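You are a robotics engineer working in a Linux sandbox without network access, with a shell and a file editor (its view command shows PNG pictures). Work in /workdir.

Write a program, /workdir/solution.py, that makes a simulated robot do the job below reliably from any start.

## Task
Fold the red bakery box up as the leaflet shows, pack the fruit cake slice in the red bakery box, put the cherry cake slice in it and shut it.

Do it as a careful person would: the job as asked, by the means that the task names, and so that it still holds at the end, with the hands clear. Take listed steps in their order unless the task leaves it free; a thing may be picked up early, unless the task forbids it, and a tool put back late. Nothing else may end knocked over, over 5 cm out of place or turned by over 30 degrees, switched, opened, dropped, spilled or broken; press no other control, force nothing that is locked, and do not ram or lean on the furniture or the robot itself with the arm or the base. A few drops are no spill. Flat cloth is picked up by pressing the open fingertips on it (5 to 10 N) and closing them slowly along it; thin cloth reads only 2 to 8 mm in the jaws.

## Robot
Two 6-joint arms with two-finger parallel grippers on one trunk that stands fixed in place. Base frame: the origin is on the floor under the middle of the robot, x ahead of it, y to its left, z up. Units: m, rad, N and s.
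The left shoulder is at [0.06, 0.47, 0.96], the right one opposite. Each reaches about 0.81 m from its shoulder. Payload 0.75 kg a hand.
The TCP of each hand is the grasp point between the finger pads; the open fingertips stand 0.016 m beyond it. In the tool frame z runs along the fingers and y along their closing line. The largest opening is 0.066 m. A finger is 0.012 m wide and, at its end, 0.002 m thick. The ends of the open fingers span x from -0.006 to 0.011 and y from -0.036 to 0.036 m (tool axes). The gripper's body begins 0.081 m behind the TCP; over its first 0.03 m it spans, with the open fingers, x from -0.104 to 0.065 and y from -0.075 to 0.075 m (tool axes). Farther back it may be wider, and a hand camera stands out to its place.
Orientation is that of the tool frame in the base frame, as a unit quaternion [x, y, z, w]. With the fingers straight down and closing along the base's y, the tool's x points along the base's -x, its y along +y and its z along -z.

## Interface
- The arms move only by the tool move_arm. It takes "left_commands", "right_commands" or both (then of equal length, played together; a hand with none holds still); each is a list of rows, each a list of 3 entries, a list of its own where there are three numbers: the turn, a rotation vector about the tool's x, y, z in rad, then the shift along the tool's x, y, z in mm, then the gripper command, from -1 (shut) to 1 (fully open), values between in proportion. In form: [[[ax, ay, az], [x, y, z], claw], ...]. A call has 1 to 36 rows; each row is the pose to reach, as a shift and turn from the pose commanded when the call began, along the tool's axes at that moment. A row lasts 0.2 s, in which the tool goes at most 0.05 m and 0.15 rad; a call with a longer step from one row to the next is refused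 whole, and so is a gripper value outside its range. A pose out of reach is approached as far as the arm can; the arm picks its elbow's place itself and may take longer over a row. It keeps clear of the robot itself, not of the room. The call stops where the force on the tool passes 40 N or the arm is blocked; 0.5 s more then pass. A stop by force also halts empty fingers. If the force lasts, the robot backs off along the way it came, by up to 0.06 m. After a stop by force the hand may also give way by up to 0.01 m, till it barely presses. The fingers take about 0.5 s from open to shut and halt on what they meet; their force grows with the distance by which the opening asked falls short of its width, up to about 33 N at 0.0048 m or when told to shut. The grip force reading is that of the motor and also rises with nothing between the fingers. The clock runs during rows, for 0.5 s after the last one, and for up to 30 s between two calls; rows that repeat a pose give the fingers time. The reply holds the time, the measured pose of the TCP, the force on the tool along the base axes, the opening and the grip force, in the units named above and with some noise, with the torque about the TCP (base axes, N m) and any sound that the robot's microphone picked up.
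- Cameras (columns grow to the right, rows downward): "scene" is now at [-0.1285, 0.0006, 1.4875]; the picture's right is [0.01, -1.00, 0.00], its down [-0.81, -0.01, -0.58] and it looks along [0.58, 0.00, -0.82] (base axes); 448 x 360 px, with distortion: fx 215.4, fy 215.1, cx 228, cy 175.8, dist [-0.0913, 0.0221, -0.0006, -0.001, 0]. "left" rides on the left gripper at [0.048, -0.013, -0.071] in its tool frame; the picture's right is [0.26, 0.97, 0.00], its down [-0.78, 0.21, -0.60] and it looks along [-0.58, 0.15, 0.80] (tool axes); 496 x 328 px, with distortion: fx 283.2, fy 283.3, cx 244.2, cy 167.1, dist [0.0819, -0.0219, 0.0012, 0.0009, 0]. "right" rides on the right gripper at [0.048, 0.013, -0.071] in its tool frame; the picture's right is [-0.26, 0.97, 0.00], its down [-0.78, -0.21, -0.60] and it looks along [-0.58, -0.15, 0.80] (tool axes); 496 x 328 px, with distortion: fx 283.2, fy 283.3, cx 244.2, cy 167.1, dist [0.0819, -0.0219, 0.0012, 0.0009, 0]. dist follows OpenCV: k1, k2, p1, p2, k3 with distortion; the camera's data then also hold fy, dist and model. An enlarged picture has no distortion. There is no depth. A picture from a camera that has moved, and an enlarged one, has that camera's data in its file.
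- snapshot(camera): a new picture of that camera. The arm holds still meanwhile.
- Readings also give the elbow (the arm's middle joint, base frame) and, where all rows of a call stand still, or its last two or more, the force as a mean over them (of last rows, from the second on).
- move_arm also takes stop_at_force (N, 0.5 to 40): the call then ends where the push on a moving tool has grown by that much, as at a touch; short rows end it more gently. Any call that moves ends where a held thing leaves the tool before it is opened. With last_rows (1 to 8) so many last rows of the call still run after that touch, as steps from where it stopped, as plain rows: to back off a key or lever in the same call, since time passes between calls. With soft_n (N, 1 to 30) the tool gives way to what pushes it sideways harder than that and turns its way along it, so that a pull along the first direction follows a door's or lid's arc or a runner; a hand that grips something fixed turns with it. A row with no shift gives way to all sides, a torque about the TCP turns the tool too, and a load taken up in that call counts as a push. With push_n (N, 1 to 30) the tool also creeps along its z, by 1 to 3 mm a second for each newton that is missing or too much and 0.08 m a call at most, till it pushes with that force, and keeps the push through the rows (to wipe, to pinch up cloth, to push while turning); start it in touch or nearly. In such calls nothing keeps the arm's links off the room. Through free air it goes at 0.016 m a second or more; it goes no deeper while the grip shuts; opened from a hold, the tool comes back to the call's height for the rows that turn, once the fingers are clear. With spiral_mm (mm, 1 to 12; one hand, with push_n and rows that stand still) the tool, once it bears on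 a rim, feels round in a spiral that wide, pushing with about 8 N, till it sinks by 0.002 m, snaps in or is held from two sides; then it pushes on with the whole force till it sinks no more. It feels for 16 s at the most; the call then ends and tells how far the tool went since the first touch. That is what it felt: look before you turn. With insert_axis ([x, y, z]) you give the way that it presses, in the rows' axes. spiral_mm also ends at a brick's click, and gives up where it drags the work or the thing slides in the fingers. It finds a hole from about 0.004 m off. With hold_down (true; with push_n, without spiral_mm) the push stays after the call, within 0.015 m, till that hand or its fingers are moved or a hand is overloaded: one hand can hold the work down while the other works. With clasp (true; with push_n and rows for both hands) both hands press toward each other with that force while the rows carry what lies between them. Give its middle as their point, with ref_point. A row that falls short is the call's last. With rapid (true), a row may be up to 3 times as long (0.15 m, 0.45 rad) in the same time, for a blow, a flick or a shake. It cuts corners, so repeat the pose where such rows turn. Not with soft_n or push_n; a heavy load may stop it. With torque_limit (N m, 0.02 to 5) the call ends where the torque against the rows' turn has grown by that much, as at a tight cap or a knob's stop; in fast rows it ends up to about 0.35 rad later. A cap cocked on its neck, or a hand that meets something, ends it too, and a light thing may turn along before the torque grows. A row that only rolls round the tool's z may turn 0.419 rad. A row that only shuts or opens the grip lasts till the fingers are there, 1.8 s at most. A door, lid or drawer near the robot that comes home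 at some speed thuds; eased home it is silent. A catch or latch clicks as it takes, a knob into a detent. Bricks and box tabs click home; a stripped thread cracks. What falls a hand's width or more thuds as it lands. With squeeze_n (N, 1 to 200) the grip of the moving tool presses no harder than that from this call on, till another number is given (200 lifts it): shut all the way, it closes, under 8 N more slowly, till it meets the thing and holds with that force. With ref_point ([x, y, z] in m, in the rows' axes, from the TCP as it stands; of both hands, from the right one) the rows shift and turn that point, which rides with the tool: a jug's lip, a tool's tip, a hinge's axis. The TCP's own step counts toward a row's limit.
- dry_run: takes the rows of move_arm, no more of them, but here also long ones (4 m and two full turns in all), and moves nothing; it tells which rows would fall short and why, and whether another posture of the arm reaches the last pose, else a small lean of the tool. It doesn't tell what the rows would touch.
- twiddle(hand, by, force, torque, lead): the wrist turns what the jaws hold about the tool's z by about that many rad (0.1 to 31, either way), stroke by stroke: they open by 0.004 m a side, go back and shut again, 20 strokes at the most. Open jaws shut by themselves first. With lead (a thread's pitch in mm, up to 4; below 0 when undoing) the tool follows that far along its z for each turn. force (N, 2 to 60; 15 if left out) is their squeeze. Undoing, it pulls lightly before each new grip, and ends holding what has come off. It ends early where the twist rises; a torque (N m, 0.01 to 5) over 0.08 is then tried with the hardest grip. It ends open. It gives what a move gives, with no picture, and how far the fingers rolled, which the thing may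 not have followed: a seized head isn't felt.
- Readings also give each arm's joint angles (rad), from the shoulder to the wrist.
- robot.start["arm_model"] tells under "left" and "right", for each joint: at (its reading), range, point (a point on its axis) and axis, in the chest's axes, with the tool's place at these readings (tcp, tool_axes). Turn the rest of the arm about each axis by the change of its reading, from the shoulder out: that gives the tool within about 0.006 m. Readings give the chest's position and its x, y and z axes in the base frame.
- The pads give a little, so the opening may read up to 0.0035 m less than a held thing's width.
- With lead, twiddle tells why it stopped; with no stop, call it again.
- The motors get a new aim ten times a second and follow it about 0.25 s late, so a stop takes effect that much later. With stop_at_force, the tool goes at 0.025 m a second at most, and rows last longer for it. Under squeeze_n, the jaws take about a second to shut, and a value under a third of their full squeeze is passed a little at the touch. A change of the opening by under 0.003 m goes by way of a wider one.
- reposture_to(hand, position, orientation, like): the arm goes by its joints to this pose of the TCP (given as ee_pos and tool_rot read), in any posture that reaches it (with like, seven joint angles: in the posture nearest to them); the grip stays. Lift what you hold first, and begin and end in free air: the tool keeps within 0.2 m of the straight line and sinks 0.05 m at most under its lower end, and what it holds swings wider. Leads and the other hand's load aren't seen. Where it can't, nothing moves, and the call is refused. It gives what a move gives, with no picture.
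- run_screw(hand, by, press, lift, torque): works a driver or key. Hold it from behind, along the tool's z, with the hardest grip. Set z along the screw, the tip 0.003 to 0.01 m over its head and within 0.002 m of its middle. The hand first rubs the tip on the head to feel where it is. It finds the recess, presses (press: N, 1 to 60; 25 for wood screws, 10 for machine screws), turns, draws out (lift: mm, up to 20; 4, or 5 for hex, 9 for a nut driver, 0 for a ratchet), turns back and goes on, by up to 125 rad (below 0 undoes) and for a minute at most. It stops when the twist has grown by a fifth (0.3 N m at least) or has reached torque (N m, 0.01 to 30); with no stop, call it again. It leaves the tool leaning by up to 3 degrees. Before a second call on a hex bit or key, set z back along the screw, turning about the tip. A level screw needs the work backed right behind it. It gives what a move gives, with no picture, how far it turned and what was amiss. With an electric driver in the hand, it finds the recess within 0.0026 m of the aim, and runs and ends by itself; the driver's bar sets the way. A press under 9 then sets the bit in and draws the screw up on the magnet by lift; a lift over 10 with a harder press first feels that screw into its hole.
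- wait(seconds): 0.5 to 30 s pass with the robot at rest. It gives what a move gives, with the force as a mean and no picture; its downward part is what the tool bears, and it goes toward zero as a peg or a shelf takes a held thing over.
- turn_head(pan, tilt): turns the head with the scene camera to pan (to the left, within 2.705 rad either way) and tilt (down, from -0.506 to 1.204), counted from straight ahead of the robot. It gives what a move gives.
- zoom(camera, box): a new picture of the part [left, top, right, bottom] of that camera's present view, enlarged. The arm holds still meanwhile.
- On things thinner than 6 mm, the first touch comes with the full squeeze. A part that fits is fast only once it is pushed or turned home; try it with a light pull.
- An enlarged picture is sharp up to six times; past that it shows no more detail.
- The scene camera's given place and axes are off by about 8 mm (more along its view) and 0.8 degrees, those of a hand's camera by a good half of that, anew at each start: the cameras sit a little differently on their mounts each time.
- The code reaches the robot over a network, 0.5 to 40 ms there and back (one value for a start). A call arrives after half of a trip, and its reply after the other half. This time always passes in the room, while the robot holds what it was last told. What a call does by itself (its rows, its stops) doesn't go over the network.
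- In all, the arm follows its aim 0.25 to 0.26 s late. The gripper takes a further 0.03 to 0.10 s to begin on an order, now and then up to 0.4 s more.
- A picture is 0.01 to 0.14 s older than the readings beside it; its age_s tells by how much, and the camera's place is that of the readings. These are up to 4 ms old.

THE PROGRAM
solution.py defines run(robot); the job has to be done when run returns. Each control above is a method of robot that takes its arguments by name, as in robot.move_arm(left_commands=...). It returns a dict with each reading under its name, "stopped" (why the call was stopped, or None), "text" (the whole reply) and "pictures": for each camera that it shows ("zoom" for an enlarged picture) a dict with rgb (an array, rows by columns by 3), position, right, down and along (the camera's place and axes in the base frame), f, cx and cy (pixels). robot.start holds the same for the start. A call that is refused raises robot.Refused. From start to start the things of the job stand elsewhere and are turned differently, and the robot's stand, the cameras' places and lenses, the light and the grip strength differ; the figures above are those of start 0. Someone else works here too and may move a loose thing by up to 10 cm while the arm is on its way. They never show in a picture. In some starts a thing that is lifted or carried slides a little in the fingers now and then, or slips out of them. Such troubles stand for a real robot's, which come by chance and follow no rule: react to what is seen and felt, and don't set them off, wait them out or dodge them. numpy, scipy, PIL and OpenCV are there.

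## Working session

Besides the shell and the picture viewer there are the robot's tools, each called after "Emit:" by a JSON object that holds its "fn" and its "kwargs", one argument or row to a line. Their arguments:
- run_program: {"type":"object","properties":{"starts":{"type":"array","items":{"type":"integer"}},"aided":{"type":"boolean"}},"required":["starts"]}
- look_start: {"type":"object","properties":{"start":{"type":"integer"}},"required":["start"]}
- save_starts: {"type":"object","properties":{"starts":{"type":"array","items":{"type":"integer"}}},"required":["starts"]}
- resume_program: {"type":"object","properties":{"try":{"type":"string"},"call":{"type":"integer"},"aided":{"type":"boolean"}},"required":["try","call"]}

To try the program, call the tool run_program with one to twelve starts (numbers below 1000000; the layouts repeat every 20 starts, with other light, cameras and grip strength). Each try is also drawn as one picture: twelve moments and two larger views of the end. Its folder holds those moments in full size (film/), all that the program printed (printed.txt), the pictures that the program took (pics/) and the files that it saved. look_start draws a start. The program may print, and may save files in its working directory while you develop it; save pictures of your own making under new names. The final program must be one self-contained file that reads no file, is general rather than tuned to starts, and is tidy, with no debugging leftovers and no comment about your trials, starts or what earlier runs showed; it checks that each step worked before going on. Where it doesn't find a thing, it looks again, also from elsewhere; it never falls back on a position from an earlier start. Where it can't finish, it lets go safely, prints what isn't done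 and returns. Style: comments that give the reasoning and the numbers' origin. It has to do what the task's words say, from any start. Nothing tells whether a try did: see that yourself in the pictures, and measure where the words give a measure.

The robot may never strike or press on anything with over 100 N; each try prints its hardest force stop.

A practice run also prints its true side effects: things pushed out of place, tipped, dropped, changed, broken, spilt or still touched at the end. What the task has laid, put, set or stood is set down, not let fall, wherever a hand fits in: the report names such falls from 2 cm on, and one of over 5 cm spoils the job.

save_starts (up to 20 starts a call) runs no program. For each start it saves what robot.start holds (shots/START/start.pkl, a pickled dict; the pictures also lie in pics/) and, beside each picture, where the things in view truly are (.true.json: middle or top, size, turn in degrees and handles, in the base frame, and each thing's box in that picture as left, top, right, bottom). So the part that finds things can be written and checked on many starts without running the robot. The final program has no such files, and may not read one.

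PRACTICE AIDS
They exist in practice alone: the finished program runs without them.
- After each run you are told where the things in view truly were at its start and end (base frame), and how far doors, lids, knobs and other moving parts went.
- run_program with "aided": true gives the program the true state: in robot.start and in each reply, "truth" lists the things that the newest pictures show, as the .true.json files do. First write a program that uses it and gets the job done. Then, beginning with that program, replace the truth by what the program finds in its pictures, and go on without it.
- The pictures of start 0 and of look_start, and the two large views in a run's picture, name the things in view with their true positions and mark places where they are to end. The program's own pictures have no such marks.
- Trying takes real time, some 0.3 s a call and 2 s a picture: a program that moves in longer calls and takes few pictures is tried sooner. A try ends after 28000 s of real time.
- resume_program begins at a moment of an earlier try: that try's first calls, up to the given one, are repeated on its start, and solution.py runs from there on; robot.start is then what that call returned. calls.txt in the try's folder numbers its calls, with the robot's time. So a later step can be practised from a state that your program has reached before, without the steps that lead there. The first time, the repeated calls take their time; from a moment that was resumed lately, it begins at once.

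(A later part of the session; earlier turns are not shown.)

```bash
cd /workdir; sed -n 1,420p src/h_job.py
```

```text
# ------------------------------------------------------------------------------------------------------ the job

# Places (x, y, degrees) where both arms reach the box well for each kind of step; the search begins there.
GOOD_PLACE = {'sideR': (395, 125, 25), 'sideL': (405, 100, 18), 'front': (380, 100, 4), 'lid': (370, 80, 0),
              'pack': (360, 30, 0)}
SQUEEZE = 6  # a slice weighs about a newton, gives by a millimetre for each, and breaks at some 12
TABLE_VIEW = ((200, -520), (860, 640), 4.)  # all of the table that an arm could reach, and the scale to draw it at


class Job(Rig):

    def __init__(self, robot):
        super().__init__(robot)
        self.holder = self.worker = self.board = None  # the options that the hands are at; the board's pose
        self.sprung = {}  # the angle that a side, held upright in the jaws, will spring back to
        self.slices = {}  # the pose and the height of the ground of each slice that has been seen
        self.fallen = set()  # slices that have slipped out of the jaws
        self.done = set()  # steps that leave nothing to be measured later

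    # Finding things

    def begin(self):
        """Finds the flat box and the room, and learns each arm's errors from two views of the box."""
        for hand in HANDS:
            self.calibrate(hand, self.robot.start['pictures'][hand])
        picture = self.robot.start['pictures']['scene']
        for pan in (None, 0, .35, -.35):
            if pan:
                self.take(self.robot.turn_head(pan=pan, tilt=.95))
            if pan is not None:
                picture = self.snapshot('scene')
                self.scene = {k: v for k, v in picture.items() if k != 'rgb'}
            view = TopView(self.world.camera('scene', picture), *TABLE_VIEW)
            self.world.x[BOX], seen, belied = view.find_box(FLAT, np.r_[view.xy.mean((0, 1)), 0], 180)
            if pan is None:
                self.see_room(picture)
                self.park()
            elif seen > .5 and belied < .15:
                break
        else:
            raise Stuck('the flat box is not in view')
        self.look('scene')
        for first, spots in ((True, ((20, 90), (0, -70))), (False, ((60, -20), (-60, -30)))):
            options = [self.planner.options([h], survey_paths(FLAT, spot), 0) for h, spot in zip(HANDS, spots)]
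            try:
                options = self.planner.pair(*options, together=True, least=40)[1]
            except Stuck:
                options = [self.planner.best(options[0] or options[1])]
            self.ready(*options, parked=set(HANDS) - {o.hand for o in options})
            self.check_box()
            for option in options:
                name, shot, q = self.picture(option.hand)
                if first:
                    self.calibrate(name, shot)
                self.world.fit(name, shot, q, 15)
        self.look('scene')
        self.see_room(picture)
        self.done.add('begin')

    def park(self):
        self.ready(parked=HANDS)

    def see_room(self, picture):
        view, blocks = TopView(self.world.camera('scene', picture), *TABLE_VIEW), self.planner.blocks
        known = view.cover(card_polygons(self.world.angles()), self.world.pose)
        board, seen, _ = view.find_board()
        if seen > .4:
            self.board = board
            blocks['board'] = Block(footprint(BOARD, board), BOARD[2] + SLICE[2] * ('packing' not in self.done), 0)
            known |= view.cover([cuboid((*BOARD[:2], 30))], board)
        self.planner.table = view.find_table(known)
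        leaflet = view.find_leaflet(known)
        if leaflet is not None:
            blocks['leaflet'] = Block(leaflet, 300, .25)  # a card on a stand that leans back by 14 degrees

    def find_box(self, span=24, sure=False, or_else=()):
        """Looks for the box near its place, and gives how far off it was.

        `sure` keeps that place unless the picture belies it. `or_else` are other states that the box may be in."""
        world, picture = self.world, self.picture('scene', 85)
        pose, angles = world.pose, world.angles()
        view = TopView(world.camera(*picture), pose[:2] - 360, pose[:2] + 420, 2.5)

        if 'cherry' in self.done and not sure:  # a lid that won't stay shut springs back to one of these
            or_else = [*or_else, bent(angles, **SHUT)] + [bent(angles, back=back, lid=lid, flap=60) for back, lid in (
                (23, 15), (36, 30), (48, 44), (32, 46), (28, 68))]

        def rated(state):
            found, seen, belied = view.find_box(state, pose, span)
            here, there = [view.card[view.cover(card_polygons(state), at)] for at in (pose, found)]
            if sure and (here < 0).mean() < belied + .06 or seen < .2:
                found, there = pose, here
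            return there.sum() - 100 * (state is not angles), state, found

        _, state, found = max(map(rated, (angles, *or_else)), key=lambda rating: rating[0])
        world.expect({name: angle for name, angle in state.items() if angle != angles[name]}, 8)
        change = pose_change(relative(pose, found))
        if change > 8:
            world.x[BOX] = found
            world.box_may_have_moved(6)
            self.goal.clear()
        if change or not sure:
            world.fit(*picture)
        return change

    def check_box(self):
        if self.find_box(sure=True) > 15:
            raise Displaced('the box has been moved')

    def clear_view(self, panels, states):
        """A scene picture of these panels in any of these states. A hand that hides them is taken away."""
        points = np.vstack([outline(state)[edges_of(panels)] for state in states])
        for option in (self.worker, self.holder, None):
            picture = self.picture('scene')
            at = project(self.world.camera_in_box(*picture), points)
            if sample(robot_mask(picture[1]['rgb']), at[None], 0).mean() < .15:
                break
            if option is not self.worker:
                self.let_go()
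            self.ready(parked=[option.hand] if option else HANDS)
        return picture

    def measure(self, creases, expected, loose=False):
        """Measures the creases that a step has bent. `loose` says that no hand held the box meanwhile."""
        if self.sprung:
            self.let_go()
        world, before = self.world, self.world.angles()
        # Any panel that stands may have been nudged.
        world.P[ANGLES, ANGLES] += np.diag([4. * (before[name] > 20) for name in CREASES])
        world.box_may_have_moved(4)
        world.expect({n: a for n, a in expected.items() if a != before[n]}, 5)
        pictures = [self.picture(self.worker.hand)] if self.worker else []
        pictures.insert(0, self.clear_view(moved_by(creases), (before, expected)))
        self.find_box(sure=not loose, or_else=[before])
        world.fit(*pictures[0], 20, moved_by(creases))
        best = best_angles([world.camera_in_box(*picture) for picture in pictures], before, expected, creases)
        world.expect({n: best[n] for c in creases for n in (('top', 'inner') if c == 'roll' else (c,))}, 4)
        if 'lock' in self.done:
            best = best_angles([world.camera_in_box(*pictures[0])], best, best, ('front', 'roll'))
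            if best['front'] < 68:
                self.done, self.clicks = self.done ^ {'lock', 'lock lost'}, 0
                world.expect(bent({}, front=best['front'], roll=105), 6)
                world.expect(dict.fromkeys(SIDES + FRONT_EARS, 82), 5)
        for picture in pictures:
            world.fit(*picture, 12)

    def in_box(self, pose):
        return relative(self.world.pose, pose)

    def find_slice(self, kind, near):
        """Looks for a slice near a place, then on all of the table, then from a hand's camera."""
        world = self.world
        for source in ('near', 'all', 'right', 'left'):
            if source in HANDS:
                try:
                    paths = survey_paths(world.angles(), self.in_box(np.r_[near, 0])[:2])
                    self.ready(self.planner.best(self.planner.options([source], paths, 0)), parked=[OTHER[source]])
                except Stuck:
                    continue
                camera = world.camera(source, self.snapshot(source), self.q[source])
            else:
                camera = world.camera('scene', self.zoom(near, 50 if source == 'near' else 130))
            view = TopView(camera, *(TABLE_VIEW[:2] if source == 'all' else (near - 160, near + 160)), 2.5, 25)
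            evidence, pose, z = view.cake(kind) * (outside(self.planner.table, view.xy) < 20), np.r_[near, 0], BOARD[2]
            walls = view.cover(card_polygons(world.angles(), SIDES + ('front',) + family('lid')), world.pose)
            evidence[walls & (evidence < 0)] = 0  # a slice may lie half hidden behind them
            for span, step in ((90, 10), (6, 3)):
                pose, seen, belied = view.search(evidence, [cuboid(SLICE, z)], pose, span, step)
                z = self.ground(pose)
            if seen > .4 and belied < .45:
                for _ in range(2):  # colour alone can be off by more than one fit's reach
                    pose = fit_slice(camera, pose, z)[0]
                self.slices[kind] = pose, z
                self.planner.blocks[kind] = Block(footprint(SLICE, pose), z + SLICE[2], 0)
                return self.slices[kind]
        raise Stuck(f'the {kind} cake slice is not in view')

    def ground(self, pose):
        if self.board is not None and outside(footprint(BOARD, self.board), pose) < 0:
            return BOARD[2]
        return CARD * (outside(RIMS['floor'], self.in_box(pose)) < 0)

    # Holding and moving the box

    def bear(self, option, press):
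        """Presses on the box's floor till the reading shows it; gives the force that had to be asked for."""
        hand, asked = option.hand, press
        for _ in range(3):
            self.follow({hand: [option.ways[2]._replace(force=-UP * asked)]})
            missing = press - self.borne(hand)
            if missing < 3:
                break
            asked += min(1.2 * missing, 10)
        self.touched(hand, CARD)
        return asked

    def feel(self, hand, way, z):
        """Lowers the fingertips in small steps from where they should touch something at height z, till they do."""
        free = self.borne(hand)
        for depth in 1.8 * np.arange(1, 6):
            self.follow({hand: [way._replace(p=way.p - UP * depth, force=ZERO)]}, 5)
            if self.borne(hand) > max(free, 3) + 3:
                break
        self.touched(hand, z, opening(way.claw))

    def let_go(self):
        holder, self.holder = self.holder, None
        if holder:
            self.follow({holder.hand: holder.ways[2::-1]})
        self.world.expect(self.sprung, 3)
        self.sprung = {}

    def move_box(self, option):
        hand, ways, world = option.hand, option.ways, self.world
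        self.let_go()
        self.ready(option, parked=[OTHER[hand]])
        self.check_box()
        self.look(hand)
        self.do(option, 1, 2)
        slid, force = ways[2].touch[0] == 'table', ZERO
        if slid:
            force = -UP * self.bear(option, 15) + unit(ways[5].p - ways[2].p) * 5
        else:
            self.grip(hand, -1)
        p0, R0 = self.tips(hand)
        self.follow({hand: [way._replace(force=force) for way in ways[3:6]]}, 12, .08)
        p1, R1 = self.tips(hand)
        self.do(option, 6, None)
        turn = 0 if slid else rotvec(R1 @ R0.T)[2]
        world.x[BOX] += np.r_[(rz(world.pose[2]) @ (p1 - rz(turn) @ p0))[:2], turn]
        world.box_may_have_moved(8)
        self.goal.clear()
        self.find_box()
        self.look(hand)

    def places(self, good_place, rim):
        """Places with room for the box and a free way to them, those near the good one first."""
        planner, here, angles = self.planner, self.world.pose, self.world.angles()
        now, tried = outline(angles)[::2], []
        least = min(5, planner.room(here, now) - 3)
        turns = rad(np.arange(-20, 61, 6)) if standing_walls(angles) else [here[2]]
        grid = np.array(list(product(range(310, 480, 10), range(0, 240, 10), turns)))
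        for pose in grid[np.argsort(pose_change(grid - [*good_place[:2], rad(good_place[2])]))]:
            if (all(pose_change(pose - other) > 19 for other in tried) and planner.room(pose, rim) > 10
                    and all(planner.room(here + (pose - here) * t, now) > least for t in (.2, .4, .6, .8))):
                tried.append(pose)
                yield pose

    def arrange(self, choose, states, good_place, good=3.):
        """choose() gives a cost and the hands' options. Where these are poor, the box is moved to a better place."""
        world, planner, rim = self.world, self.planner, np.vstack([outline(state)[::2] for state in states])

        def rate(pose):
            kept, world.x[BOX] = world.pose, pose
            try:
                return choose()
            except Stuck:
                return np.inf, None
            finally:
                world.x[BOX] = kept

        for moves in range(4):
            here = world.pose
            cost, options = rate(here)
            cost = cost if planner.room(here, rim) > 3 else np.inf
            if cost < good + moves:
                return options
            least, lead = cost - .7, None
            for count, pose in enumerate(islice(self.places(GOOD_PLACE[good_place], rim), 30)):
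                there = rate(pose)[0]
                if there < least:
                    paths = move_paths(world.angles(), relative(here, pose))
                    try:
                        lead = planner.best(planner.options(HANDS, paths, .5))
                    except Stuck:
                        continue
                    least = there
                if lead and least < good - .3 + .12 * max(0, count - 6):
                    break
            if lead is None:
                break
            self.move_box(lead)
        options = rate(world.pose)[1]
        if options is None:
            raise Stuck('there is no place for the box at which the hands reach it')
        return options

    def prepare(self, paths, good_place, press=15., spots=FLOOR_SPOTS, walls=None, good=3., upto=None):
        """Chooses a working hand and a holding one, holds the box and brings the worker to its first waypoint."""
        planner, paths, here = self.planner, list(paths), self.world.pose
        states = [way.angles for way in paths[0][1][:upto]]
        states = [states[0], states[len(states) // 2], states[-3], states[-1]]
        if walls is None:  # a pull on a side wall can spring the lock, while jaws on the front wall keep it shut
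            walls = ('front',) if 'lock' in self.done else standing_walls(states[0])
        if 'fruit' in self.done:
            spots = ()
        paths, holds = Paths(paths), Paths(hold_paths(spots, states, walls))

        def choose():
            workers, old = planner.options(HANDS, paths), self.holder
            holders = planner.options({OTHER[option.hand] for option in workers}, holds, 0)
            if old and np.array_equal(self.world.pose, here) and (
                    old.ways[2].touch[0] in walls or any(norm(old.ways[2].p[:2] - xy) < 1 for _, xy in spots)):
                staying = old.ways[:2] + [old.ways[2]._replace(angles=state) for state in states]
                holders = planner.options([old.hand], [(-1., staying)], 0) + holders
            return planner.pair(workers, holders, upto=upto)

        worker, holder = self.arrange(choose, states, good_place, good)
        self.worker = worker
        if self.holder and holder.ways[1] is self.holder.ways[1]:
            self.ready(worker)
        else:
            self.let_go()
            self.ready(worker, holder)
            self.check_box()
            self.look(worker.hand, holder.hand)
            self.do(holder, 1, 2)
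            self.holder = holder
            if holder.ways[2].touch[0] == 'table':
                self.bear(holder, press)
            else:
                self.grip(holder.hand, -1)
                self.follow({holder.hand: [holder.ways[2]._replace(force=-UP * 8)]})
                self.sprung = {name: self.world.angles()[name] for name in SIDES if name in holder.ways[2].touch}
                self.world.expect(dict.fromkeys(self.sprung, 90), 2)
            self.world.box_may_have_moved(3)
        self.look(worker.hand)
        return worker

    def prepare_alone(self, make_paths, good_place, good=3.):
        """The same for one hand, with the other parked. The paths may depend on where the box is."""
        def choose():
            option = self.planner.best(self.planner.options(HANDS, make_paths(), .5))
            return option.cost, option

        worker = self.worker = self.arrange(choose, [self.world.angles()], good_place, good)
        self.let_go()
        self.ready(worker, parked=[OTHER[worker.hand]])
        self.check_box()
        return worker

    # Folding

    def pry(self, name):
        """Gives a flat side its first bend; True if a fingertip now gets under its edge."""
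        angles = self.world.angles()
        if edge_height(angles, name) > 8:
            return True
        paths = Paths(pry_paths(angles, name))
        option = self.prepare_alone(lambda: paths, name)
        hand, (first, last) = option.hand, option.ways[3:5]
        self.look(hand)
        self.do(option, 1, 2)
        self.look(hand)
        self.do(option, 2, 3)
        self.do(option, 3, 4)
        # The rear tip stands on the table. The hand leans on till the pin takes the load over, which shows in the
        # torque (15 N that move by 65 mm make 1 N m) or in the rear tip's rising.
        d, readings = np.array(FREE_EDGE[name][1]), []
        for t in np.linspace(0, 1, 15)[2:]:
            p, R = blend(first, last, t)
            self.follow({hand: [first._replace(p=p, R=R, force=last.force)]}, firm=True)
            p, R = self.tips(hand)
            readings.append([self.world.box()[0] @ np.cross(d, UP) @ self.reply[hand + '_torque'],
                             p[2] - R[2, 1] * np.sign(R[:, 1] @ d) * self.width(hand) / 2])
            if (readings[-1] - np.min(readings[-3:], 0) > [.5, .4]).any():
                break
        # The pin's friction bears some 14 N of squeeze, but only once it has all of the load.
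        self.grip(hand, option.ways[5].claw, squeeze_n=7)
        self.do(option, 5, 6, firm=True)
        self.grip(hand, option.ways[5].claw, squeeze_n=14)
        self.do(option, 6, 8, firm=True)
        self.wait(3)
        held = self.width(hand) > 44  # the side is 51 mm wide
        self.do(option, 8, None)
        self.grip(hand, self.claw[hand], squeeze_n=200)
        self.measure((name,), bent(angles, **{name: 10 if held else 3}), loose=True)
        return held or edge_height(self.world.angles(), name) > 5

    def wedge(self, name, paths, good_place):
        """Holds the box by its floor, and brings the other hand down beside a panel's edge."""
        d = np.array(FREE_EDGE[name][1])
        spots = [(cost + abs(y) / 60, d[:2] * x + d[1::-1] * y)
                 for cost, x in ((1, 50), (.2, 30), (0, 0), (0, -30)) for y in (0, 30, -30)]
        option = self.prepare(paths, good_place, 17, spots, ())
        self.do(option, 1, 2)
        self.look(option.hand)
        return option

    def raise_side(self, name):
        if self.pry(name):
            angles = self.world.angles()
            option = self.wedge(name, side_paths(angles, name), name)
            self.do(option, 2, -5, shift=12)
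            self.wait(6)  # a crease takes some seconds to set
            self.do(option, -5, None)
            self.measure((name,), bent(angles, **{name: 86}))

    def fold_ear(self, name):
        angles, side, locked = self.world.angles(), PANELS[name].parent, 'lock' in self.done
        if locked:
            option = self.prepare(ear_paths(angles, name), 'lid')
        else:  # a side that isn't held upright gives way first, and then the ear digs into the floor
            option = self.prepare(ear_paths(bent(angles, **{side: 90}), name), 'front', spots=(), walls=(side,))
        self.do(option, 1, 2)
        self.do(option, 2, -2)
        self.wait(5)
        self.follow({option.hand: option.ways[5:-3][::-1] + option.ways[-2:]})
        rest = .6 * option.ways[-3].angles[name] - 4
        self.measure((name,) if locked else (side, name), bent(angles, **{name: rest}))

    def raise_front(self):
        angles = self.world.angles()
        if edge_height(angles, 'inner') < 7:
            option = self.wedge('inner', lift_paths(angles), 'front')
            self.do(option, 2, -2, shift=12)
            self.wait(2)
            self.do(option, -2, None)
            self.measure(('front', 'roll'), bent(angles, front=4, roll=4))
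            angles = self.world.angles()
```

```bash
cd /workdir; sed -n 420,790p src/h_job.py
```

```text
            angles = self.world.angles()
            if edge_height(angles, 'inner') < 3:
                return
        option = self.wedge('inner', front_paths(angles), 'front')
        creasing = angle_of(angles, 'roll') < 35
        if creasing:
            self.do(option, 2, 13, shift=12)
            self.do(option, 13, 15)
            self.wait(4)
        self.do(option, 15 if creasing else 2, -4, shift=12)
        self.wait(3)
        self.do(option, -4, None)
        self.measure(('front', 'roll'), bent(angles, front=48, roll=max(50, angle_of(angles, 'roll'))))

    def roll_front(self):
        """Rolls the front wall's inner layer over the ears, and rocks it so that the tabs find their slots."""
        option = self.prepare(roll_paths(self.world.angles()), 'front')
        hand, home = option.hand, option.ways[8]._replace(claw=-1)
        self.do(option, 1, 2)
        self.world.expect(bent({}, front=52, roll=100), 6)  # how it springs back if the tabs don't take
        self.do(option, 2, 5, shift=10)
        for way in option.ways[5:9]:
            for _ in range(3):  # jaws that squeeze stick to the card, so they sink and close by turns
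                for claw in (max(way.claw, claw_for(self.width(hand) + 3)), way.claw):
                    self.follow({hand: [way._replace(claw=claw)]}, 8)
                if self.width(hand) < opening(way.claw) + 4:
                    break
        self.grip(hand, -1)
        for lean in (2, 4, 5, 6):  # leaning the shut jaws against the wall shears the inner layer down
            if self.clicks < 2:
                with suppress(Stuck):
                    self.follow({hand: [home._replace(R=rx(rad(angle)) @ home.R) for angle in (7, 7, -lean, -lean)]})
        self.follow({hand: [home]})
        self.do(option, -2, None)
        self.let_go()
        if self.clicks < 2:
            self.wait(3)
            self.measure(('front', 'roll'), self.world.angles())

    def lock_front(self):
        """The front wall is rolled till it stays up, and pressed on its top till both tabs have clicked home."""
        if self.world.angles()['front'] < 38:
            return self.raise_front()
        if self.world.angles()['front'] < 80:
            self.roll_front()
        if self.world.angles()['front'] < 80 and self.clicks < 2:
            return
        self.world.expect(dict(front=90, top=80, inner=100, **dict.fromkeys(SIDES + FRONT_EARS, 89.5)), .7)
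        paths = Paths(seat_paths(self.world.angles()))
        option = self.prepare_alone(lambda: paths, 'front')
        for i in (1, 2):
            self.look(option.hand)
            self.do(option, i, i + 1)
        for push in (16, 22, 26):
            self.follow({option.hand: [option.ways[2]._replace(force=-UP * push)]})
            if self.clicks >= 2:
                break
        self.do(option, 3, None)
        if self.clicks >= 2 or self.planner.failed:  # a wall that stands a second pressing is fast, heard or not
            self.world.expect(dict(top=85, inner=95), .7)
            self.done = self.done - {'lock lost'} | {'lock'}
        self.measure(('front',), self.world.angles())

    def raise_back(self):
        angles = self.world.angles()
        paths = Paths(tip_paths(angles))
        option = self.prepare_alone(lambda: paths, 'lid')
        self.look(option.hand)
        self.do(option, 1, 2)
        self.grip(option.hand, -1)
        self.do(option, 3, 9)
        self.wait(4)
        self.do(option, 9, -2)
        self.do(option, -2, None)
        self.measure(('back', 'lid'), at_least(angles, back=38, lid=6, **dict.fromkeys(BACK_EARS, 84)), loose=True)

    def lean_lid(self):
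        angles = self.world.angles()
        option = self.prepare(lean_paths(angles), 'lid', good=4.5, upto=8)
        self.do(option, 1, 8)
        self.wait(3)
        self.do(option, 8, None)
        self.measure(LID, bent(angles, back=44, lid=17))
        self.done.add('lean')

    def fold_wing(self, name):
        angles = self.world.angles()
        if angles['back'] < 25:
            return self.raise_back()
        twist = angles[name] < 35
        option = self.prepare((twist_paths if twist else clamp_paths)(angles, name), 'lid')
        self.do(option, 1, 2)
        self.look(option.hand)
        if twist:
            self.grip(option.hand, -1)
            self.do(option, 2, None)
            return self.measure(('back', 'lid', name), bent(angles, **{name: 56}))
        self.do(option, 2, 8)
        self.wait(4)
        # A wing's outline hardly shows its angle, but the jaws do: two layers lying flat read under 6.3 mm.
        width = self.width(option.hand)
        self.do(option, 8, None)
        rest = angles[name] if width < 1.5 else 97 if width < 6.3 else 84
        self.measure(('back', 'lid', name), bent(angles, **{name: rest}))
        if rest > 90 and self.world.angles()[name] > 80:
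            self.done.add(name)

    def fold_flap(self):
        angles = self.world.angles()
        if angles['back'] < 25:
            return self.raise_back()
        option = self.prepare(flap_paths(angles), 'lid')
        self.do(option, 1, 2)
        self.look(option.hand)
        self.grip(option.hand, -1)
        self.do(option, 2, 8)
        self.wait(2)
        self.do(option, 8, None)
        self.measure(LID, option.ways[-1].angles)

    # Packing and shutting

    def packed(self, kind):
        """Whether a slice was last seen lying along a side of the box, clear of the walls and the wings."""
        if kind not in self.slices or self.slices[kind][1] != CARD:
            return False
        pose = self.in_box(self.slices[kind][0])
        corners = np.abs(placed(cuboid(SLICE), pose)).max(0)
        return corners[0] < 66 and corners[1] < 68 and abs(pose[0]) > 21

    def see_slices(self):
        self.done.add('packing')  # from now on each slice is an obstacle of its own
        self.let_go()
        self.park()
        self.find_box()
        self.see_room(self.snapshot('scene'))
        for kind in ('cherry', 'fruit'):
            if kind not in self.done:
                known = self.slices[kind][0] if kind in self.slices else self.board
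                self.find_slice(kind, np.array([520., -120.]) if known is None else known[:2])

    def aim_at_slice(self, option, kind, count):
        """Shifts the first waypoints to where the hand's own camera sees the slice."""
        hand, (pose, z) = option.hand, self.slices[kind]
        seen, contrast = fit_slice(self.world.camera(hand, self.snapshot(hand), self.q[hand]), pose, z)
        if contrast < .1:
            raise Displaced(f'the {kind} cake slice has been moved')
        old, new = self.in_box(pose), self.in_box(seen)
        turn = rz(new[2] - old[2])
        option.ways = [way._replace(p=turn @ (way.p - [*old[:2], 0]) + [*new[:2], 0], R=turn @ way.R)
                       for way in option.ways[:count]] + option.ways[count:]

    def draw_nearer(self, kind):
        """Draws a slice towards the right arm, as far as the board bears it; False if that can't be done."""
        (pose, z), angles = self.slices[kind], self.world.angles()
        ray, away = pose[:2] - SHOULDER['right'][:2] * 1000, rz(pose[2])[:, 1]
        away = away * np.sign(away[:2] @ ray)
        distance = np.clip(norm(ray) - 550, 20, 120)  # an upright hand reaches 590 mm from the shoulder
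        while z == BOARD[2] and distance > 10 and outside(footprint(BOARD, self.board), pose - away * distance) > -27:
            distance -= 3
        paths = drag_paths(angles, kind, self.in_box(pose), z, rz(-self.world.pose[2]) @ away, distance)
        try:
            option = self.worker = self.planner.best(self.planner.options(['right'], paths, 0))
        except Stuck:
            return False
        self.ready(option, parked=['left'])
        self.aim_at_slice(option, kind, len(option.ways))
        self.do(option, 1, 2)
        self.feel('right', option.ways[2], z + SLICE[2])
        self.do(option, 2, None, shift=12)
        self.slices[kind] = pose - away * distance, z
        return True

    def pack(self, kind):
        self.see_slices()
        if not self.packed(kind) or kind in self.fallen:  # one that has fallen in is taken up and laid properly
            self.fallen.discard(kind)
            angles, (pose, z) = self.world.angles(), self.slices[kind]
            takes = self.planner.options(['right'], [g[:2] for g in grasps(angles, kind, self.in_box(pose), z)], 0)
            if (not takes or takes[0].cost > 2.6) and self.draw_nearer(kind):
                return
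            self.carry(kind, self.prepare_alone(lambda: pack_paths(angles, kind, self.in_box(pose), z), 'pack', 2.8))
            self.see_slices()
        if self.packed(kind):
            self.done.add(kind)
            del self.planner.blocks[kind]

    def carry(self, kind, option):
        hand = option.hand
        self.aim_at_slice(option, kind, 4)
        self.do(option, 1, 2)
        self.grip(hand, -1, squeeze_n=SQUEEZE)
        self.laden = True
        try:
            if not -14 < self.width(hand) - SLICE[1] < 6:
                raise Stuck(f'the jaws have missed the {kind} cake slice')
            self.do(option, 3, 6)
            self.do(option, 6, 7, shift=8)
        except Slipped:
            self.slices[kind] = np.r_[placed(self.tips(hand)[0], self.world.pose)[:2], 0], 0
            self.fallen.add(kind)
            raise
        except Stuck:
            if self.width(hand) > SLICE[1] - 14 and self.tips(hand)[0][2] > 30:  # still held: it is put back first
                self.follow({hand: option.ways[4:1:-1]})
            raise
        finally:
            self.laden = False
            self.grip(hand, option.ways[7].claw, squeeze_n=200)
        self.do(option, 7, None)
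        self.slices[kind] = np.r_[placed(option.ways[6].p, self.world.pose)[:2], 0], CARD

    def shut(self):
        angles, planner = self.world.angles(), self.planner
        if angles['back'] + angles['lid'] > 158:  # the flap is in, and the lid only wants pressing home
            paths = Paths(press_paths(angles))
            option = self.prepare_alone(lambda: paths, 'pack')
            self.do(option, 1, 3)
            self.wait(5)
            self.do(option, 3, None)
        else:
            states = swing_states(angles)
            tucks = list(tuck_paths(states[-1]))
            families = [Paths(paths) for paths in (swing_paths(states), steady_paths(states), tucks,
                                                   backstop_paths([way.angles for way in tucks[0][1]]))]

            def choose():
                swings, steadies, tucks, backstops = [planner.options(HANDS, paths, .3) for paths in families]
                cost, (tuck, swing) = planner.pair(tucks, swings, upto=3)
                first, (_, steady) = planner.pair([swing], steadies, together=True)
                last, (_, backstop) = planner.pair([tuck], backstops, together=True)
                return (cost + first - swing.cost + last - tuck.cost) / 2, (swing, steady, tuck, backstop)

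            self.close_lid(*self.arrange(choose, states[2:], 'pack', 4.))
        self.park()
        self.wait(3)  # a lid that is going to creep open does so now
        self.worker = None
        self.world.expect({name: angles[name] for name in LID}, 5)
        self.measure(LID, bent(angles, **SHUT), loose=True)

    def close_lid(self, swing, steady, tuck, backstop):
        self.worker = tuck
        self.let_go()
        self.ready(swing, steady)
        self.check_box()
        self.look(*HANDS)
        self.do(steady, 1, 2)
        self.grip(steady.hand, -1)
        self.do(steady, 2, 3)
        self.do(swing, 1, 6)
        camera, due = self.world.camera_in_box(*self.picture('scene')), swing.ways[5].angles
        if best_angles([camera], swing.ways[0].angles, due, ('back', 'lid'))['back'] < 62:
            self.follow({swing.hand: swing.ways[4::-1]})
            raise Stuck('the back wall has not come up')
        self.do(steady, 6, 10)
        self.do(swing, 10, None)
        last = swing.ways[-1]
        self.world.expect({name: last.angles[name] for name in LID}, 5)
        # The tucking hand takes the lid over, and the other one goes down behind the box.
        self.ready(tuck)
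        self.do(tuck, 1, 3)
        self.follow({swing.hand: [last._replace(p=last.p - last.R[:, 2] * 35)]})
        self.ready(backstop)
        self.do(backstop, 2, 3)
        for i in range(3, len(tuck.ways)):  # one at a time, so that the soft arms keep up
            if i == len(tuck.ways) - 1:
                self.wait(4)  # the creases set while the lid is held down
            self.follow({option.hand: option.ways[i:i + 1] for option in (tuck, backstop)})
        self.world.expect(SHUT, 5)

    # The order of work

    def steps(self):
        """Each step's name, the test of its being done, what to do till it is, and how often."""
        def over(**least):
            return lambda: all(self.world.angles()[name] > angle for name, angle in least.items())

        def noted(name):
            return lambda: name in self.done

        def shut():
            angles = self.world.angles()
            return angles['back'] > 80 and angles['back'] + angles['lid'] > 174

        yield 'finding the box', noted('begin'), self.begin, 3
        for name in SIDES[::1 if self.world.pose[2] > .3 else -1]:  # the side that is easier to reach comes first
            yield f'raising {name}', over(**{name: 68}), partial(self.raise_side, name), 14
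        for name in FRONT_EARS:
            yield f'folding {name}', over(**{name: 60}), partial(self.fold_ear, name), 4
        yield 'raising the front wall', over(front=38, top=17), self.raise_front, 10
        yield 'locking the front wall', noted('lock'), self.lock_front, 5
        for name in BACK_EARS:
            yield f'folding {name}', over(**{name: 60}), partial(self.fold_ear, name), 4
        yield 'raising the back wall', over(back=25), self.raise_back, 4
        yield 'creasing the lid', noted('lean'), self.lean_lid, 3
        for name in WINGS:
            yield f'folding {name}', noted(name), partial(self.fold_wing, name), 7
        yield 'folding the flap', over(flap=35), self.fold_flap, 5
        for kind in ('fruit', 'cherry'):
            yield f'packing the {kind} cake slice', noted(kind), partial(self.pack, kind), 7
        yield 'shutting the box', shut, self.shut, 5

    def clear_hands(self):
        """Lets go of everything, backs each hand out along its fingers and parks it."""
        self.holder = self.worker = None
        self.let_go()
        for hand in HANDS:
            p, R = self.tips(hand)
            claw = max(self.claw[hand], claw_for(24)) if self.width(hand) > 1 else self.claw[hand]
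            if p[2] < 200:
                self.goal.pop(hand, None)
                with suppress(Stuck):
                    self.follow({hand: [Way(p - R[:, 2] * away, R, claw, None) for away in (2, 4, 50)]})
        try:
            self.park()
        except Stuck:  # no way is known to be free: straight up is the likeliest
            lines = {h: joint_line(h, [q, q - [0, .3, 0, 0, 0, 0]]) for h, q in self.q.items()}
            self.play({h: [(q, self.claw[h], ZERO) for q in line] for h, line in lines.items()})
            self.park()

    def recover(self):
        """After an upset nothing is taken on trust: the box, its loose creases and the room are seen afresh."""
        self.clear_hands()
        if 'begin' not in self.done:
            return
        self.world.box_may_have_moved(6)
        self.find_box(48)
        angles = self.world.angles()
        if 'lock' in self.done:
            groups = [LID] + [(name,) for name in (WINGS if angles['back'] > 25 else BACK_EARS)]
        else:
            groups = [(name,) for name in SIDES + FRONT_EARS] + [('front', 'roll')]
        for creases in groups:
            self.measure(creases, self.world.angles())
        self.see_room(self.snapshot('scene'))

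    def work(self, name, finished, action, tries):
        self.planner.failed, reason = [], 'it did not take'
        for _ in range(tries):
            if finished() and 'lock lost' not in self.done:
                return
            try:
                (self.lock_front if 'lock lost' in self.done else action)()
            except Stuck as trouble:
                reason = str(trouble)
                print(f'{name}: {reason}')
                self.recover()
            if self.worker:
                self.planner.failed.append(self.worker)
        if not finished() or 'lock lost' in self.done:
            raise Stuck(reason)


def run(robot):
    job = Job(robot)
    steps = job.steps()
    for name, *step in steps:
        try:
            job.work(name, *step)
        except (Stuck, robot.Refused) as trouble:
            with suppress(Stuck, robot.Refused):
                job.clear_hands()
            print(f'Not done: {name} ({trouble}); nor', ', '.join(later[0] for later in steps) or 'anything else')
            return
        print('Done:', name)
```

```bash
cd /workdir; cat src/f_rig.py; cat src/e_planner.py
```

```text
# ----------------------------------------------------------------------------------------------- moving, looking

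def blend(first, second, t):
    """A pose between two poses."""
    return first[0] + (second[0] - first[0]) * t, rotation(rotvec(second[1] @ first[1].T) * t) @ first[1]


def spans(first, second, shift, turn):
    return max(norm(second[0] - first[0]) / shift, norm(rotvec(second[1] @ first[1].T)) / turn)


class Rig:
    """Moves the fingertips to true poses in the box frame, making up for the arms' errors, sag and friction."""

    def __init__(self, robot):
        self.robot, self.reply, self.world = robot, robot.start, World()
        self.planner = Planner(self.world)
        self.scene = {k: v for k, v in robot.start['pictures']['scene'].items() if k != 'rgb'}
        self.q = {h: self.read_joints(h) for h in HANDS}
        self.aim = dict(self.q)  # the joint readings last aimed at
        self.laden = False  # whether a slice is in the jaws
        self.command = {h: forward(h, q - sag_and_friction(h, q)[0]) for h, q in self.q.items()}
        self.heading = {h: np.zeros(6) for h in HANDS}  # the way each joint last turned, from -1 to 1
        self.goal = {}  # the pose in the box frame last aimed at, while it holds
        self.claw, self.force = dict.fromkeys(HANDS, 1.), dict.fromkeys(HANDS, ZERO)
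        self.clicks = 0

    def read_joints(self, hand):
        """The joint readings, sharpened by the tool's pose, which is given to more digits."""
        q = np.delete(self.reply[hand + '_joint angles'], 2) * SIGNS[hand]
        (p, R), (p0, R0), J = read_pose(self.reply, hand), forward(hand, q), jacobian(hand, q)
        weighted = J.T * np.repeat([.0002, .002], 3) ** -2.
        return q + np.linalg.solve(weighted @ J + np.eye(6) / .001 ** 2, weighted @ np.r_[p - p0, rotvec(R @ R0.T)])

    def take(self, reply):
        self.reply = reply
        self.clicks += sum(line.count('click') for line in reply['text'].split('\n') if line.startswith('heard'))
        for hand in HANDS:
            q = self.read_joints(hand)
            self.world.arm_moved(hand, norm(q - self.q[hand]))
            self.q[hand] = q

    def tips(self, hand):
        return self.world.tips(hand, self.q[hand])

    def width(self, hand):
        return self.reply[hand + '_grip_width'] * 1000

    def borne(self, hand):
        """The force with which the tool presses down."""
        return self.reply[hand + '_ft_force'][2]

    def wait(self, seconds):
        self.take(self.robot.wait(seconds=seconds))

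    def move(self, **arguments):
        self.take(self.robot.move_arm(**arguments))
        if self.reply['stopped'] or 'out of reach' in self.reply['text']:
            reason = self.reply['stopped'] or 'a pose was out of reach'
            for hand in HANDS:
                self.restate(hand)
            if 'left the tool' in reason:
                raise Slipped(reason)
            raise Stuck(reason)

    def restate(self, hand):
        """Rows count from the commanded pose, which a stop changes: this makes it a known one again."""
        q = self.q[hand]
        p, R = forward(hand, q - sag_and_friction(hand, q)[0])
        try:
            self.take(self.robot.reposture_to(hand=hand, position=p.tolist(),
                                              orientation=Rotation.from_matrix(R).as_quat().tolist(),
                                              like=np.insert(q * SIGNS[hand], 2, 0).tolist()))
        except self.robot.Refused:
            p, R = read_pose(self.reply, hand)
        self.command[hand] = p, R

    def stand_still(self):
        """Forgets the aims that a stop has cut short."""
        self.aim, self.goal = dict(self.q), {}
        self.heading, self.force = {h: np.zeros(6) for h in HANDS}, dict.fromkeys(HANDS, ZERO)

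    def give(self, hand, q, force):
        """How far the joints give while the tool presses with this force."""
        return jacobian(hand, q)[:3].T @ self.world.box()[0] @ force / STIFFNESS

    def commanded(self, hand, q, force, firm):
        """The pose to command so that the joints come to read q while the tool presses with this force."""
        q = q + self.give(hand, q, force)
        self.heading[hand] = np.clip(self.heading[hand] + (q - self.aim[hand]) / .002, -1, 1)
        if firm:  # whichever way the shoulder creeps, its friction is not to take anything off the press
            self.heading[hand][1] = 1
        self.aim[hand], self.force[hand] = q, force
        sag, friction = sag_and_friction(hand, q)
        return forward(hand, q - sag + friction * self.heading[hand])

    def send(self, poses, **limits):
        """Sends lists of commanded (place, turn, claw), of equal length for both hands, within a row's limits."""
        rows, last = {h: [] for h in poses}, dict(self.command)
        for step in zip(*poses.values()):
            to = dict(zip(poses, step))
            count = int(max(spans(last[h], to[h], .048, .145) for h in poses)) + 1
            for h in poses:
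                rows[h] += [(*blend(last[h], to[h], (k + 1) / count), to[h][2]) for k in range(count)]
            last = to
        for i in range(0, max(map(len, rows.values())), 36):
            arguments = {}
            for h in rows:
                (p0, R0), part = self.command[h], rows[h][i:i + 36]
                arguments[h + '_commands'] = [[rotvec(R0.T @ R).tolist(), (R0.T @ (p - p0) * 1000).tolist(),
                                               float(np.clip(claw, -1, 1))] for p, R, claw in part]
                self.command[h], self.claw[h] = part[-1][:2], part[-1][2]
            meant = {h: (*self.command[h], self.claw[h]) for h in HANDS}
            try:
                self.move(**arguments, **limits)
            except Stuck as trouble:
                if self.laden or not isinstance(trouble, Slipped):
                    self.stand_still()
                    raise
                # Card that is being folded comes and goes between the pads, so the motion carries on.
                row = re.search(r'row (\d+)', str(trouble))
                rest = {h: path[i + int(row[1]) if row else i:] or path[-1:] for h, path in rows.items()}
                return self.send({h: rest.get(h, [meant[h]] * max(map(len, rest.values()))) for h in HANDS}, **limits)

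    def play(self, paths, firm=False):
        """Plays lists of (joints, claw, force) for one hand or both."""
        count = max(map(len, paths.values()))
        self.send({h: [(*self.commanded(h, q, force, firm), claw) for q, claw, force in
                       path + path[-1:] * (count - len(path))] for h, path in paths.items()})

    def follow(self, ways, shift=20., turn=.13, firm=False):
        """Straight lines through each hand's waypoints; two hands pass theirs together."""
        at = {h: Way(*(self.goal.get(h) or self.tips(h)), self.claw[h], None, force=self.force[h]) for h in ways}
        q, paths = dict(self.q), {h: [] for h in ways}
        for step in zip(*ways.values()):
            to = dict(zip(ways, step))
            count = int(max(max(spans(at[h], to[h], shift, turn), norm(to[h].force - at[h].force) / 8) for h in ways))
            for h, t in product(ways, np.linspace(0, 1, count + 2)[1:]):
                a, b = at[h], to[h]
                q[h] = self.world.joints(h, *blend(a, b, t), q[h])
                paths[h].append((q[h], a.claw + (b.claw - a.claw) * t, a.force + (b.force - a.force) * t))
            at = to
        self.goal.update({h: at[h][:2] for h in ways})
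        self.play(paths, firm)

    def do(self, option, first, last, **pace):
        self.follow({option.hand: option.ways[first:last]}, **pace)

    def grip(self, hand, claw, **limits):
        self.send({hand: [(*self.command[hand], claw)]}, **limits)

    def travel(self, goals):
        """Through free air to each hand's (joints, claw): at once if the arms keep apart, else one by one."""
        planner, orders = self.planner, [list(goals.items()), list(goals.items())[::-1]]
        if len(goals) == 2:  # where each hand is in the other's way, one is parked first
            orders += [[(hand, (PARKED[hand], goal[1])), first, (hand, goal)] for first, (hand, goal) in orders]
        for order in orders:
            at, legs = {h: (self.aim[h], self.claw[h]) for h in HANDS}, []
            for h, (q, claw) in order:
                line = planner.route(h, at[h][0], q, (at[h][1], claw), planner.spheres(OTHER[h], *at[OTHER[h]]))
                if line is None:
                    break
                legs.append({h: [(x, claw, ZERO) for x in line]})
                at[h] = q, claw
            else:
                break
        else:
            raise Stuck('no free way for the arms')
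        if len(legs) == 2:
            both = {**legs[0], **legs[1]}
            if all(apart(*[planner.spheres(h, *path[min(i, len(path) - 1)][:2]) for h, path in both.items()]) > 20
                   for i in range(max(map(len, both.values())))):
                legs = [both]
        for leg in legs:
            for h in leg:
                self.goal.pop(h, None)
            self.play(leg)

    def ready(self, *options, parked=()):
        """Brings hands to the first waypoints of their options, and parks others."""
        goals = {o.hand: (self.world.joints(o.hand, *o.ways[0][:2], o.joints[0]), o.ways[0].claw) for o in options}
        goals.update({h: (PARKED[h], 1.) for h in parked if np.abs(self.aim[h] - PARKED[h]).max() > .02})
        if goals:
            self.travel(goals)

    def touched(self, hand, z, width=0.):
        """Tells the filter that the lower fingertip rests on something z over the table."""
        corners = SHUT_FINGERS[:8] + np.outer(np.repeat([1, -1], 4), [0, width / 2, 0])
        self.world.felt(hand, self.q[hand], TIP + corners[np.argmin(corners @ self.tips(hand)[1][2])], z)

    def snapshot(self, name):
        return self.robot.snapshot(camera=name)['pictures'][name]

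    def zoom(self, xy, half):
        """An enlarged picture of the scene, `half` pixels to either side of a place on the table."""
        size = np.array([half, .8 * half])
        middle = project(self.world.camera('scene', self.scene), np.r_[xy / 1000, TABLE + .02])
        middle = np.clip(middle, size, [447, 359] - size)
        box = np.r_[middle - size, middle + size].astype(int).tolist()
        return self.robot.zoom(camera='scene', box=box)['pictures']['zoom']

    def picture(self, name, half=70):
        """A picture of the box, and the joints it was taken at."""
        if name == 'scene':
            return name, self.zoom(placed(np.array([0, 50, 0]), self.world.pose)[:2], half), None
        return name, self.snapshot(name), self.q[name]

    def look(self, *names):
        for name in names:
            self.world.fit(*self.picture(name))

    def calibrate(self, hand, picture):
        p, R = read_pose(self.reply, hand)
        self.world.mount[hand] = fit_mount(seen_from(picture, R, p), self.width(hand))


# ------------------------------------------------------------------------------------------------- the planner

# A waypoint in the box frame: fingertip pose, gripper command, the creases' angles at that moment, what the fingers
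# may touch, the force to press with, and how far the box has been carried along.
Way = namedtuple('Way', 'p R claw angles touch force carried', defaults=((), ZERO, None))
# Something to keep clear of: its outline, its height, and how far it draws back per mm of height.
Block = namedtuple('Block', 'planes top lean')


class Paths:
    """A family of hand paths (cost, waypoints) that would all do one job, stacked for testing them at once."""

    def __init__(self, paths):
        groups = {}
        for path in paths:
            groups.setdefault(len(path[1]), []).append(path)
        self.groups = [(group, np.array([[w.p for w in ways] for _, ways in group]),
                        np.array([[w.R for w in ways] for _, ways in group])) for group in groups.values()]


class Option:
    """A path that one arm reaches."""

    def __init__(self, cost, hand, ways, joints, rough):
        self.cost, self.hand, self.ways, self.joints, self.rough = cost, hand, ways, joints, rough
        self.spheres, self.gap = None, np.inf


def apart(first, second):
    return (cdist(first[:, :3], second[:, :3]) - first[:, 3:] - second[:, 3]).min()


def crowding(gap):
    return .12 * np.maximum(0, 25 - gap)


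class Planner:
    """Chooses among paths and finds ways through free air. A cost of 1 is about 30 degrees of needless lean."""

    def __init__(self, world):
        self.world, self.blocks, self.table, self.failed = world, {}, None, []

    def spheres(self, hand, q, claw, pose=None):
        """Hand and forearm as spheres in the box frame."""
        (p, R), (Rb, origin) = pose or self.world.tips(hand, q), self.world.box()
        shape = hand_spheres(round(opening(claw)))
        elbow = Rb.T @ (SHOULDER[hand] + rz(q[0]) @ ry(q[1]) @ UPPER_ARM - origin) * 1000
        wrist = p - R[:, 2] * (WRIST_TO_TCP * 1000 + TIP[2])
        forearm = np.c_[wrist + np.outer(np.linspace(.1, 1, 8), elbow - wrist), np.full(8, 30.)]
        return np.vstack([np.c_[shape[:, :3] @ R.T + p, shape[:, 3]], forearm])

    def distance(self, name, points):
        planes, top, lean = self.blocks[name]
        out, over = outside(planes, points) + lean * points[:, 2], points[:, 2] - top
        return np.hypot(np.maximum(out, 0), np.maximum(over, 0)) + np.minimum(np.maximum(out, over), 0)

    def room(self, pose, rim):
        """The clearance of the card's rim with the box at a pose. A flat lid may slide in under the trunk's top."""
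        points = placed(rim, pose)
        return min([self.distance(name, points).min() for name in self.blocks]
                   + [points[points[:, 2] > 60, 0].min(initial=999) - TRUNK_X - 15, -outside(self.table, pose) - 70])

    def gaps(self, spheres, angles, touch=(), carried_to=None):
        """An arm's clearance from each thing. The fingers are allowed a little closer than the rest."""
        n, centres, r = FINGER_SPHERES, spheres[:, :3], spheres[:, 3]
        base, low = placed(centres, self.world.pose), centres[:, 2] - r
        trunk = np.hypot(np.maximum(base[:, 0] - TRUNK_X, 0), np.maximum(base[:, 2] - TRUNK_Z, 0)) - r
        found = {'trunk': trunk.min() - 12, 'table': low[n:].min()}
        if 'table' not in touch:
            found['table'] = min(found['table'], low[:n].min() + 6)
        elif centres[:n, 2].min() < 10:
            found['table edge'] = -outside(self.table, base[:n][centres[:n, 2] < 10]).max() - 5
        for name in self.blocks:
            found[name] = (self.distance(name, base) - r)[n if name in touch else 0:].min()
        if carried_to is not None:
            centres = (centres - [*carried_to[:2], 0]) @ rz(carried_to[2])
        for name, (R, t) in frames(angles).items():
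            if R[2, 2] < .9999 or t[2] > 2:  # a panel that lies flat counts as table
                local = (centres - t) @ R
                gap = np.hypot(np.maximum(outside(RIMS[name], local), 0), local[:, 2]) - CARD / 2 - r
                found[name] = gap[n:].min() if name in touch else min(gap[n:].min(), gap[:n].min() + 3)
        return found

    def options(self, hands, paths, sight=1.):
        """The paths that an arm reaches, the best first. `sight` is the worth of having the card in view."""
        found, rim = [], outline(self.world.angles())[::4]
        # A margin from the stops, from the stretched elbow and from the straight wrist, where the arm is unsteady.
        low = np.maximum(Q_LOW + .12, [-9, -9, .5, -2.3, .25, -9])
        high = np.minimum(Q_HIGH - [.12, .06, .12, .12, .12, .12], [9, 9, 9, 2.3, 9, 9])
        for (group, P, R), hand in product((paths if isinstance(paths, Paths) else Paths(paths)).groups, hands):
            Q, mount = self.world.rough_joints(hand, P, R), self.world.mount[hand]
            reached = ((Q > low) & (Q < high)).all((1, 2)) & (np.abs(np.diff(Q, axis=1)).max((1, 2)) < 2.2)
            costs = (np.array([cost for cost, _ in group]) + 4 * np.maximum(0, .85 - Q[..., 2].min(1))
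                     + 6 * np.maximum(0, Q[..., 1].max(1) - 1.08) + 3 * np.maximum(0, .6 - Q[..., 4].min(1))
                     + np.abs(Q[..., 3::2]).max(1) @ [.3, .12])
            for tried in self.failed:  # what has just failed gives way to something a little different
                if tried.hand == hand:
                    costs += .35 * ((norm(P[:, 1] - tried.ways[1].p, axis=1) < 12)
                                    & (norm(R[:, 1] - tried.ways[1].R, axis=(1, 2)) < .15))
            for i in np.flatnonzero(reached):
                if sight:
                    x, y, z = (((rim - P[i, 1]) @ R[i, 1] + TIP - mount['position']) @ axes_of(mount)).T
                    seen = (z > 30) & (np.abs(x) < .8 * z) & (y > -.55 * z) & (y < .25 * z)
                    costs[i] += 2 * sight * np.exp(-np.minimum(1, 150 / z[seen]).sum() / 10)
                rough = ROUGH_HAND[:, :3] @ R[i].transpose(0, 2, 1) + P[i][:, None]
                found.append(Option(costs[i], hand, group[i][1], Q[i], rough))
        return sorted(found, key=lambda option: option.cost)

    def clear(self, option):
        """Whether an option keeps clear of the room and the box. A narrow passage adds to its cost."""
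        if option.spheres is None:
            option.spheres = []
            for way, q in zip(option.ways[::-1], option.joints[::-1]):
                spheres = self.spheres(option.hand, q, way.claw, (way.p, way.R))
                option.spheres.insert(0, spheres)
                option.gap = min(option.gap, *self.gaps(spheres, way.angles, way.touch, way.carried).values())
                if option.gap < 3:
                    break
            option.cost += .25 * max(0, 14 - option.gap)
        return option.gap >= 3

    def best(self, options):
        found = min(islice(filter(self.clear, options), 12), key=lambda option: option.cost, default=None)
        if found is None:
            raise Stuck('no hand reaches')
        return found

    def pair(self, firsts, seconds, together=False, least=8., upto=None):
        """The best two options of different hands that keep clear of each other, and their cost.

        The second stands at its last waypoint while the first passes its waypoints (`upto` so many), unless they
        move together."""
        best, limit, radii = None, 7., ROUGH_HAND[:, 3:] + ROUGH_HAND[:, 3]
        for hand in HANDS:
            others = [b for b in seconds if b.hand != hand]
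            if not others:
                continue
            rough = np.array([b.rough if together else b.rough[-1:] for b in others])
            costs = np.array([b.cost for b in others])
            for a in firsts:
                if a.hand != hand or a.cost + costs.min() > limit or not self.clear(a):
                    continue
                near = np.flatnonzero(a.cost + costs < limit)
                if not len(near):
                    continue
                gaps = np.min([cdist(rough[near, k * together].reshape(-1, 3), at).reshape(-1, *radii.shape) - radii
                               for k, at in enumerate(a.rough[:upto])], axis=(0, 2, 3))
                bounds, tries = np.where(gaps > least + 6, a.cost + costs[near] + crowding(gaps - 8), np.inf), 0
                for j in np.argsort(bounds):
                    b = others[near[j]]
                    if bounds[j] >= limit or tries > 12:
                        break
                    if not self.clear(b):
                        costs[near[j]] = np.inf
                        continue
                    tries += 1
                    gap = min(map(apart, a.spheres[:upto], b.spheres if together else repeat(b.spheres[-1])))
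                    cost = a.cost + b.cost + crowding(gap)
                    if gap >= least and cost < limit:
                        best, limit = (a, b), cost - .1
        if best is None:
            raise Stuck('no room for both hands')
        return limit, best

    def route(self, hand, start, goal, claws, other):
        """Joint angles from start to goal that keep clear of the room, the box and the other arm, or None."""
        angles = self.world.angles()

        def raised(q, height):
            p, R = forward(hand, q)
            new = inverse(hand, p + UP * height, R)
            fine = new[2] > .45 and new[4] > .2 and (np.abs(new) < Q_HIGH - .05)[3:].all()
            return new if fine and np.abs(new - q).max() < .9 else q - [0, height / .45, 0, 0, 0, 0]

        def backed(q):
            p, R = forward(hand, q)
            new = inverse(hand, p - R[:, 2] * .04, R)
            return new if np.abs(new - q).max() < .6 else q

        def gap(q, claw):
            spheres = self.spheres(hand, q, claw)
            return min(apart(spheres, other) - 5, *self.gaps(spheres, angles).values())

        if apart(self.spheres(hand, goal, claws[1]), other) < 6:
            return None
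        first, last = gap(start, claws[0]), gap(goal, claws[1])
        detours = ([[], [raised(goal, .06)]] + [[raised(start, h), raised(goal, h)] for h in (.06, .12, .2)]
                   + [[raised(start, h), PARKED[hand] - [0, lift, 0, 0, 0, 0], raised(goal, h)]
                      for lift in (0, .3) for h in (.08, .2)]
                   + [[backed(start), raised(backed(start), h), raised(backed(goal), h), backed(goal)]
                      for h in (.06, .15)])
        for margin, detour in product((20, 8, 0), detours):
            line = joint_line(hand, [start] + detour + [goal])
            # Near its ends the way can be no wider than it is there. The jaws take four rows to move.
            if all(gap(q, claw) > min(margin, first - 2 + 4 * i, last - 2 + 4 * (len(line) - i))
                   for i, q in enumerate(line[:-1], 1) for claw in set(claws[i > 4:])):
                return line
        return None


def joint_line(hand, corners):
    """Straight lines in joint space, in steps that fit a row."""
    line = []
    for a, b in zip(corners, corners[1:]):
        (p0, R0), (p1, R1) = forward(hand, a), forward(hand, b)
        count = int(max(norm(p1 - p0) / .04, norm(rotvec(R1 @ R0.T)) / .135, np.abs(b - a).max() / .15)) + 1
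        line += list(np.linspace(a, b, count + 1)[1:])
    return line
```

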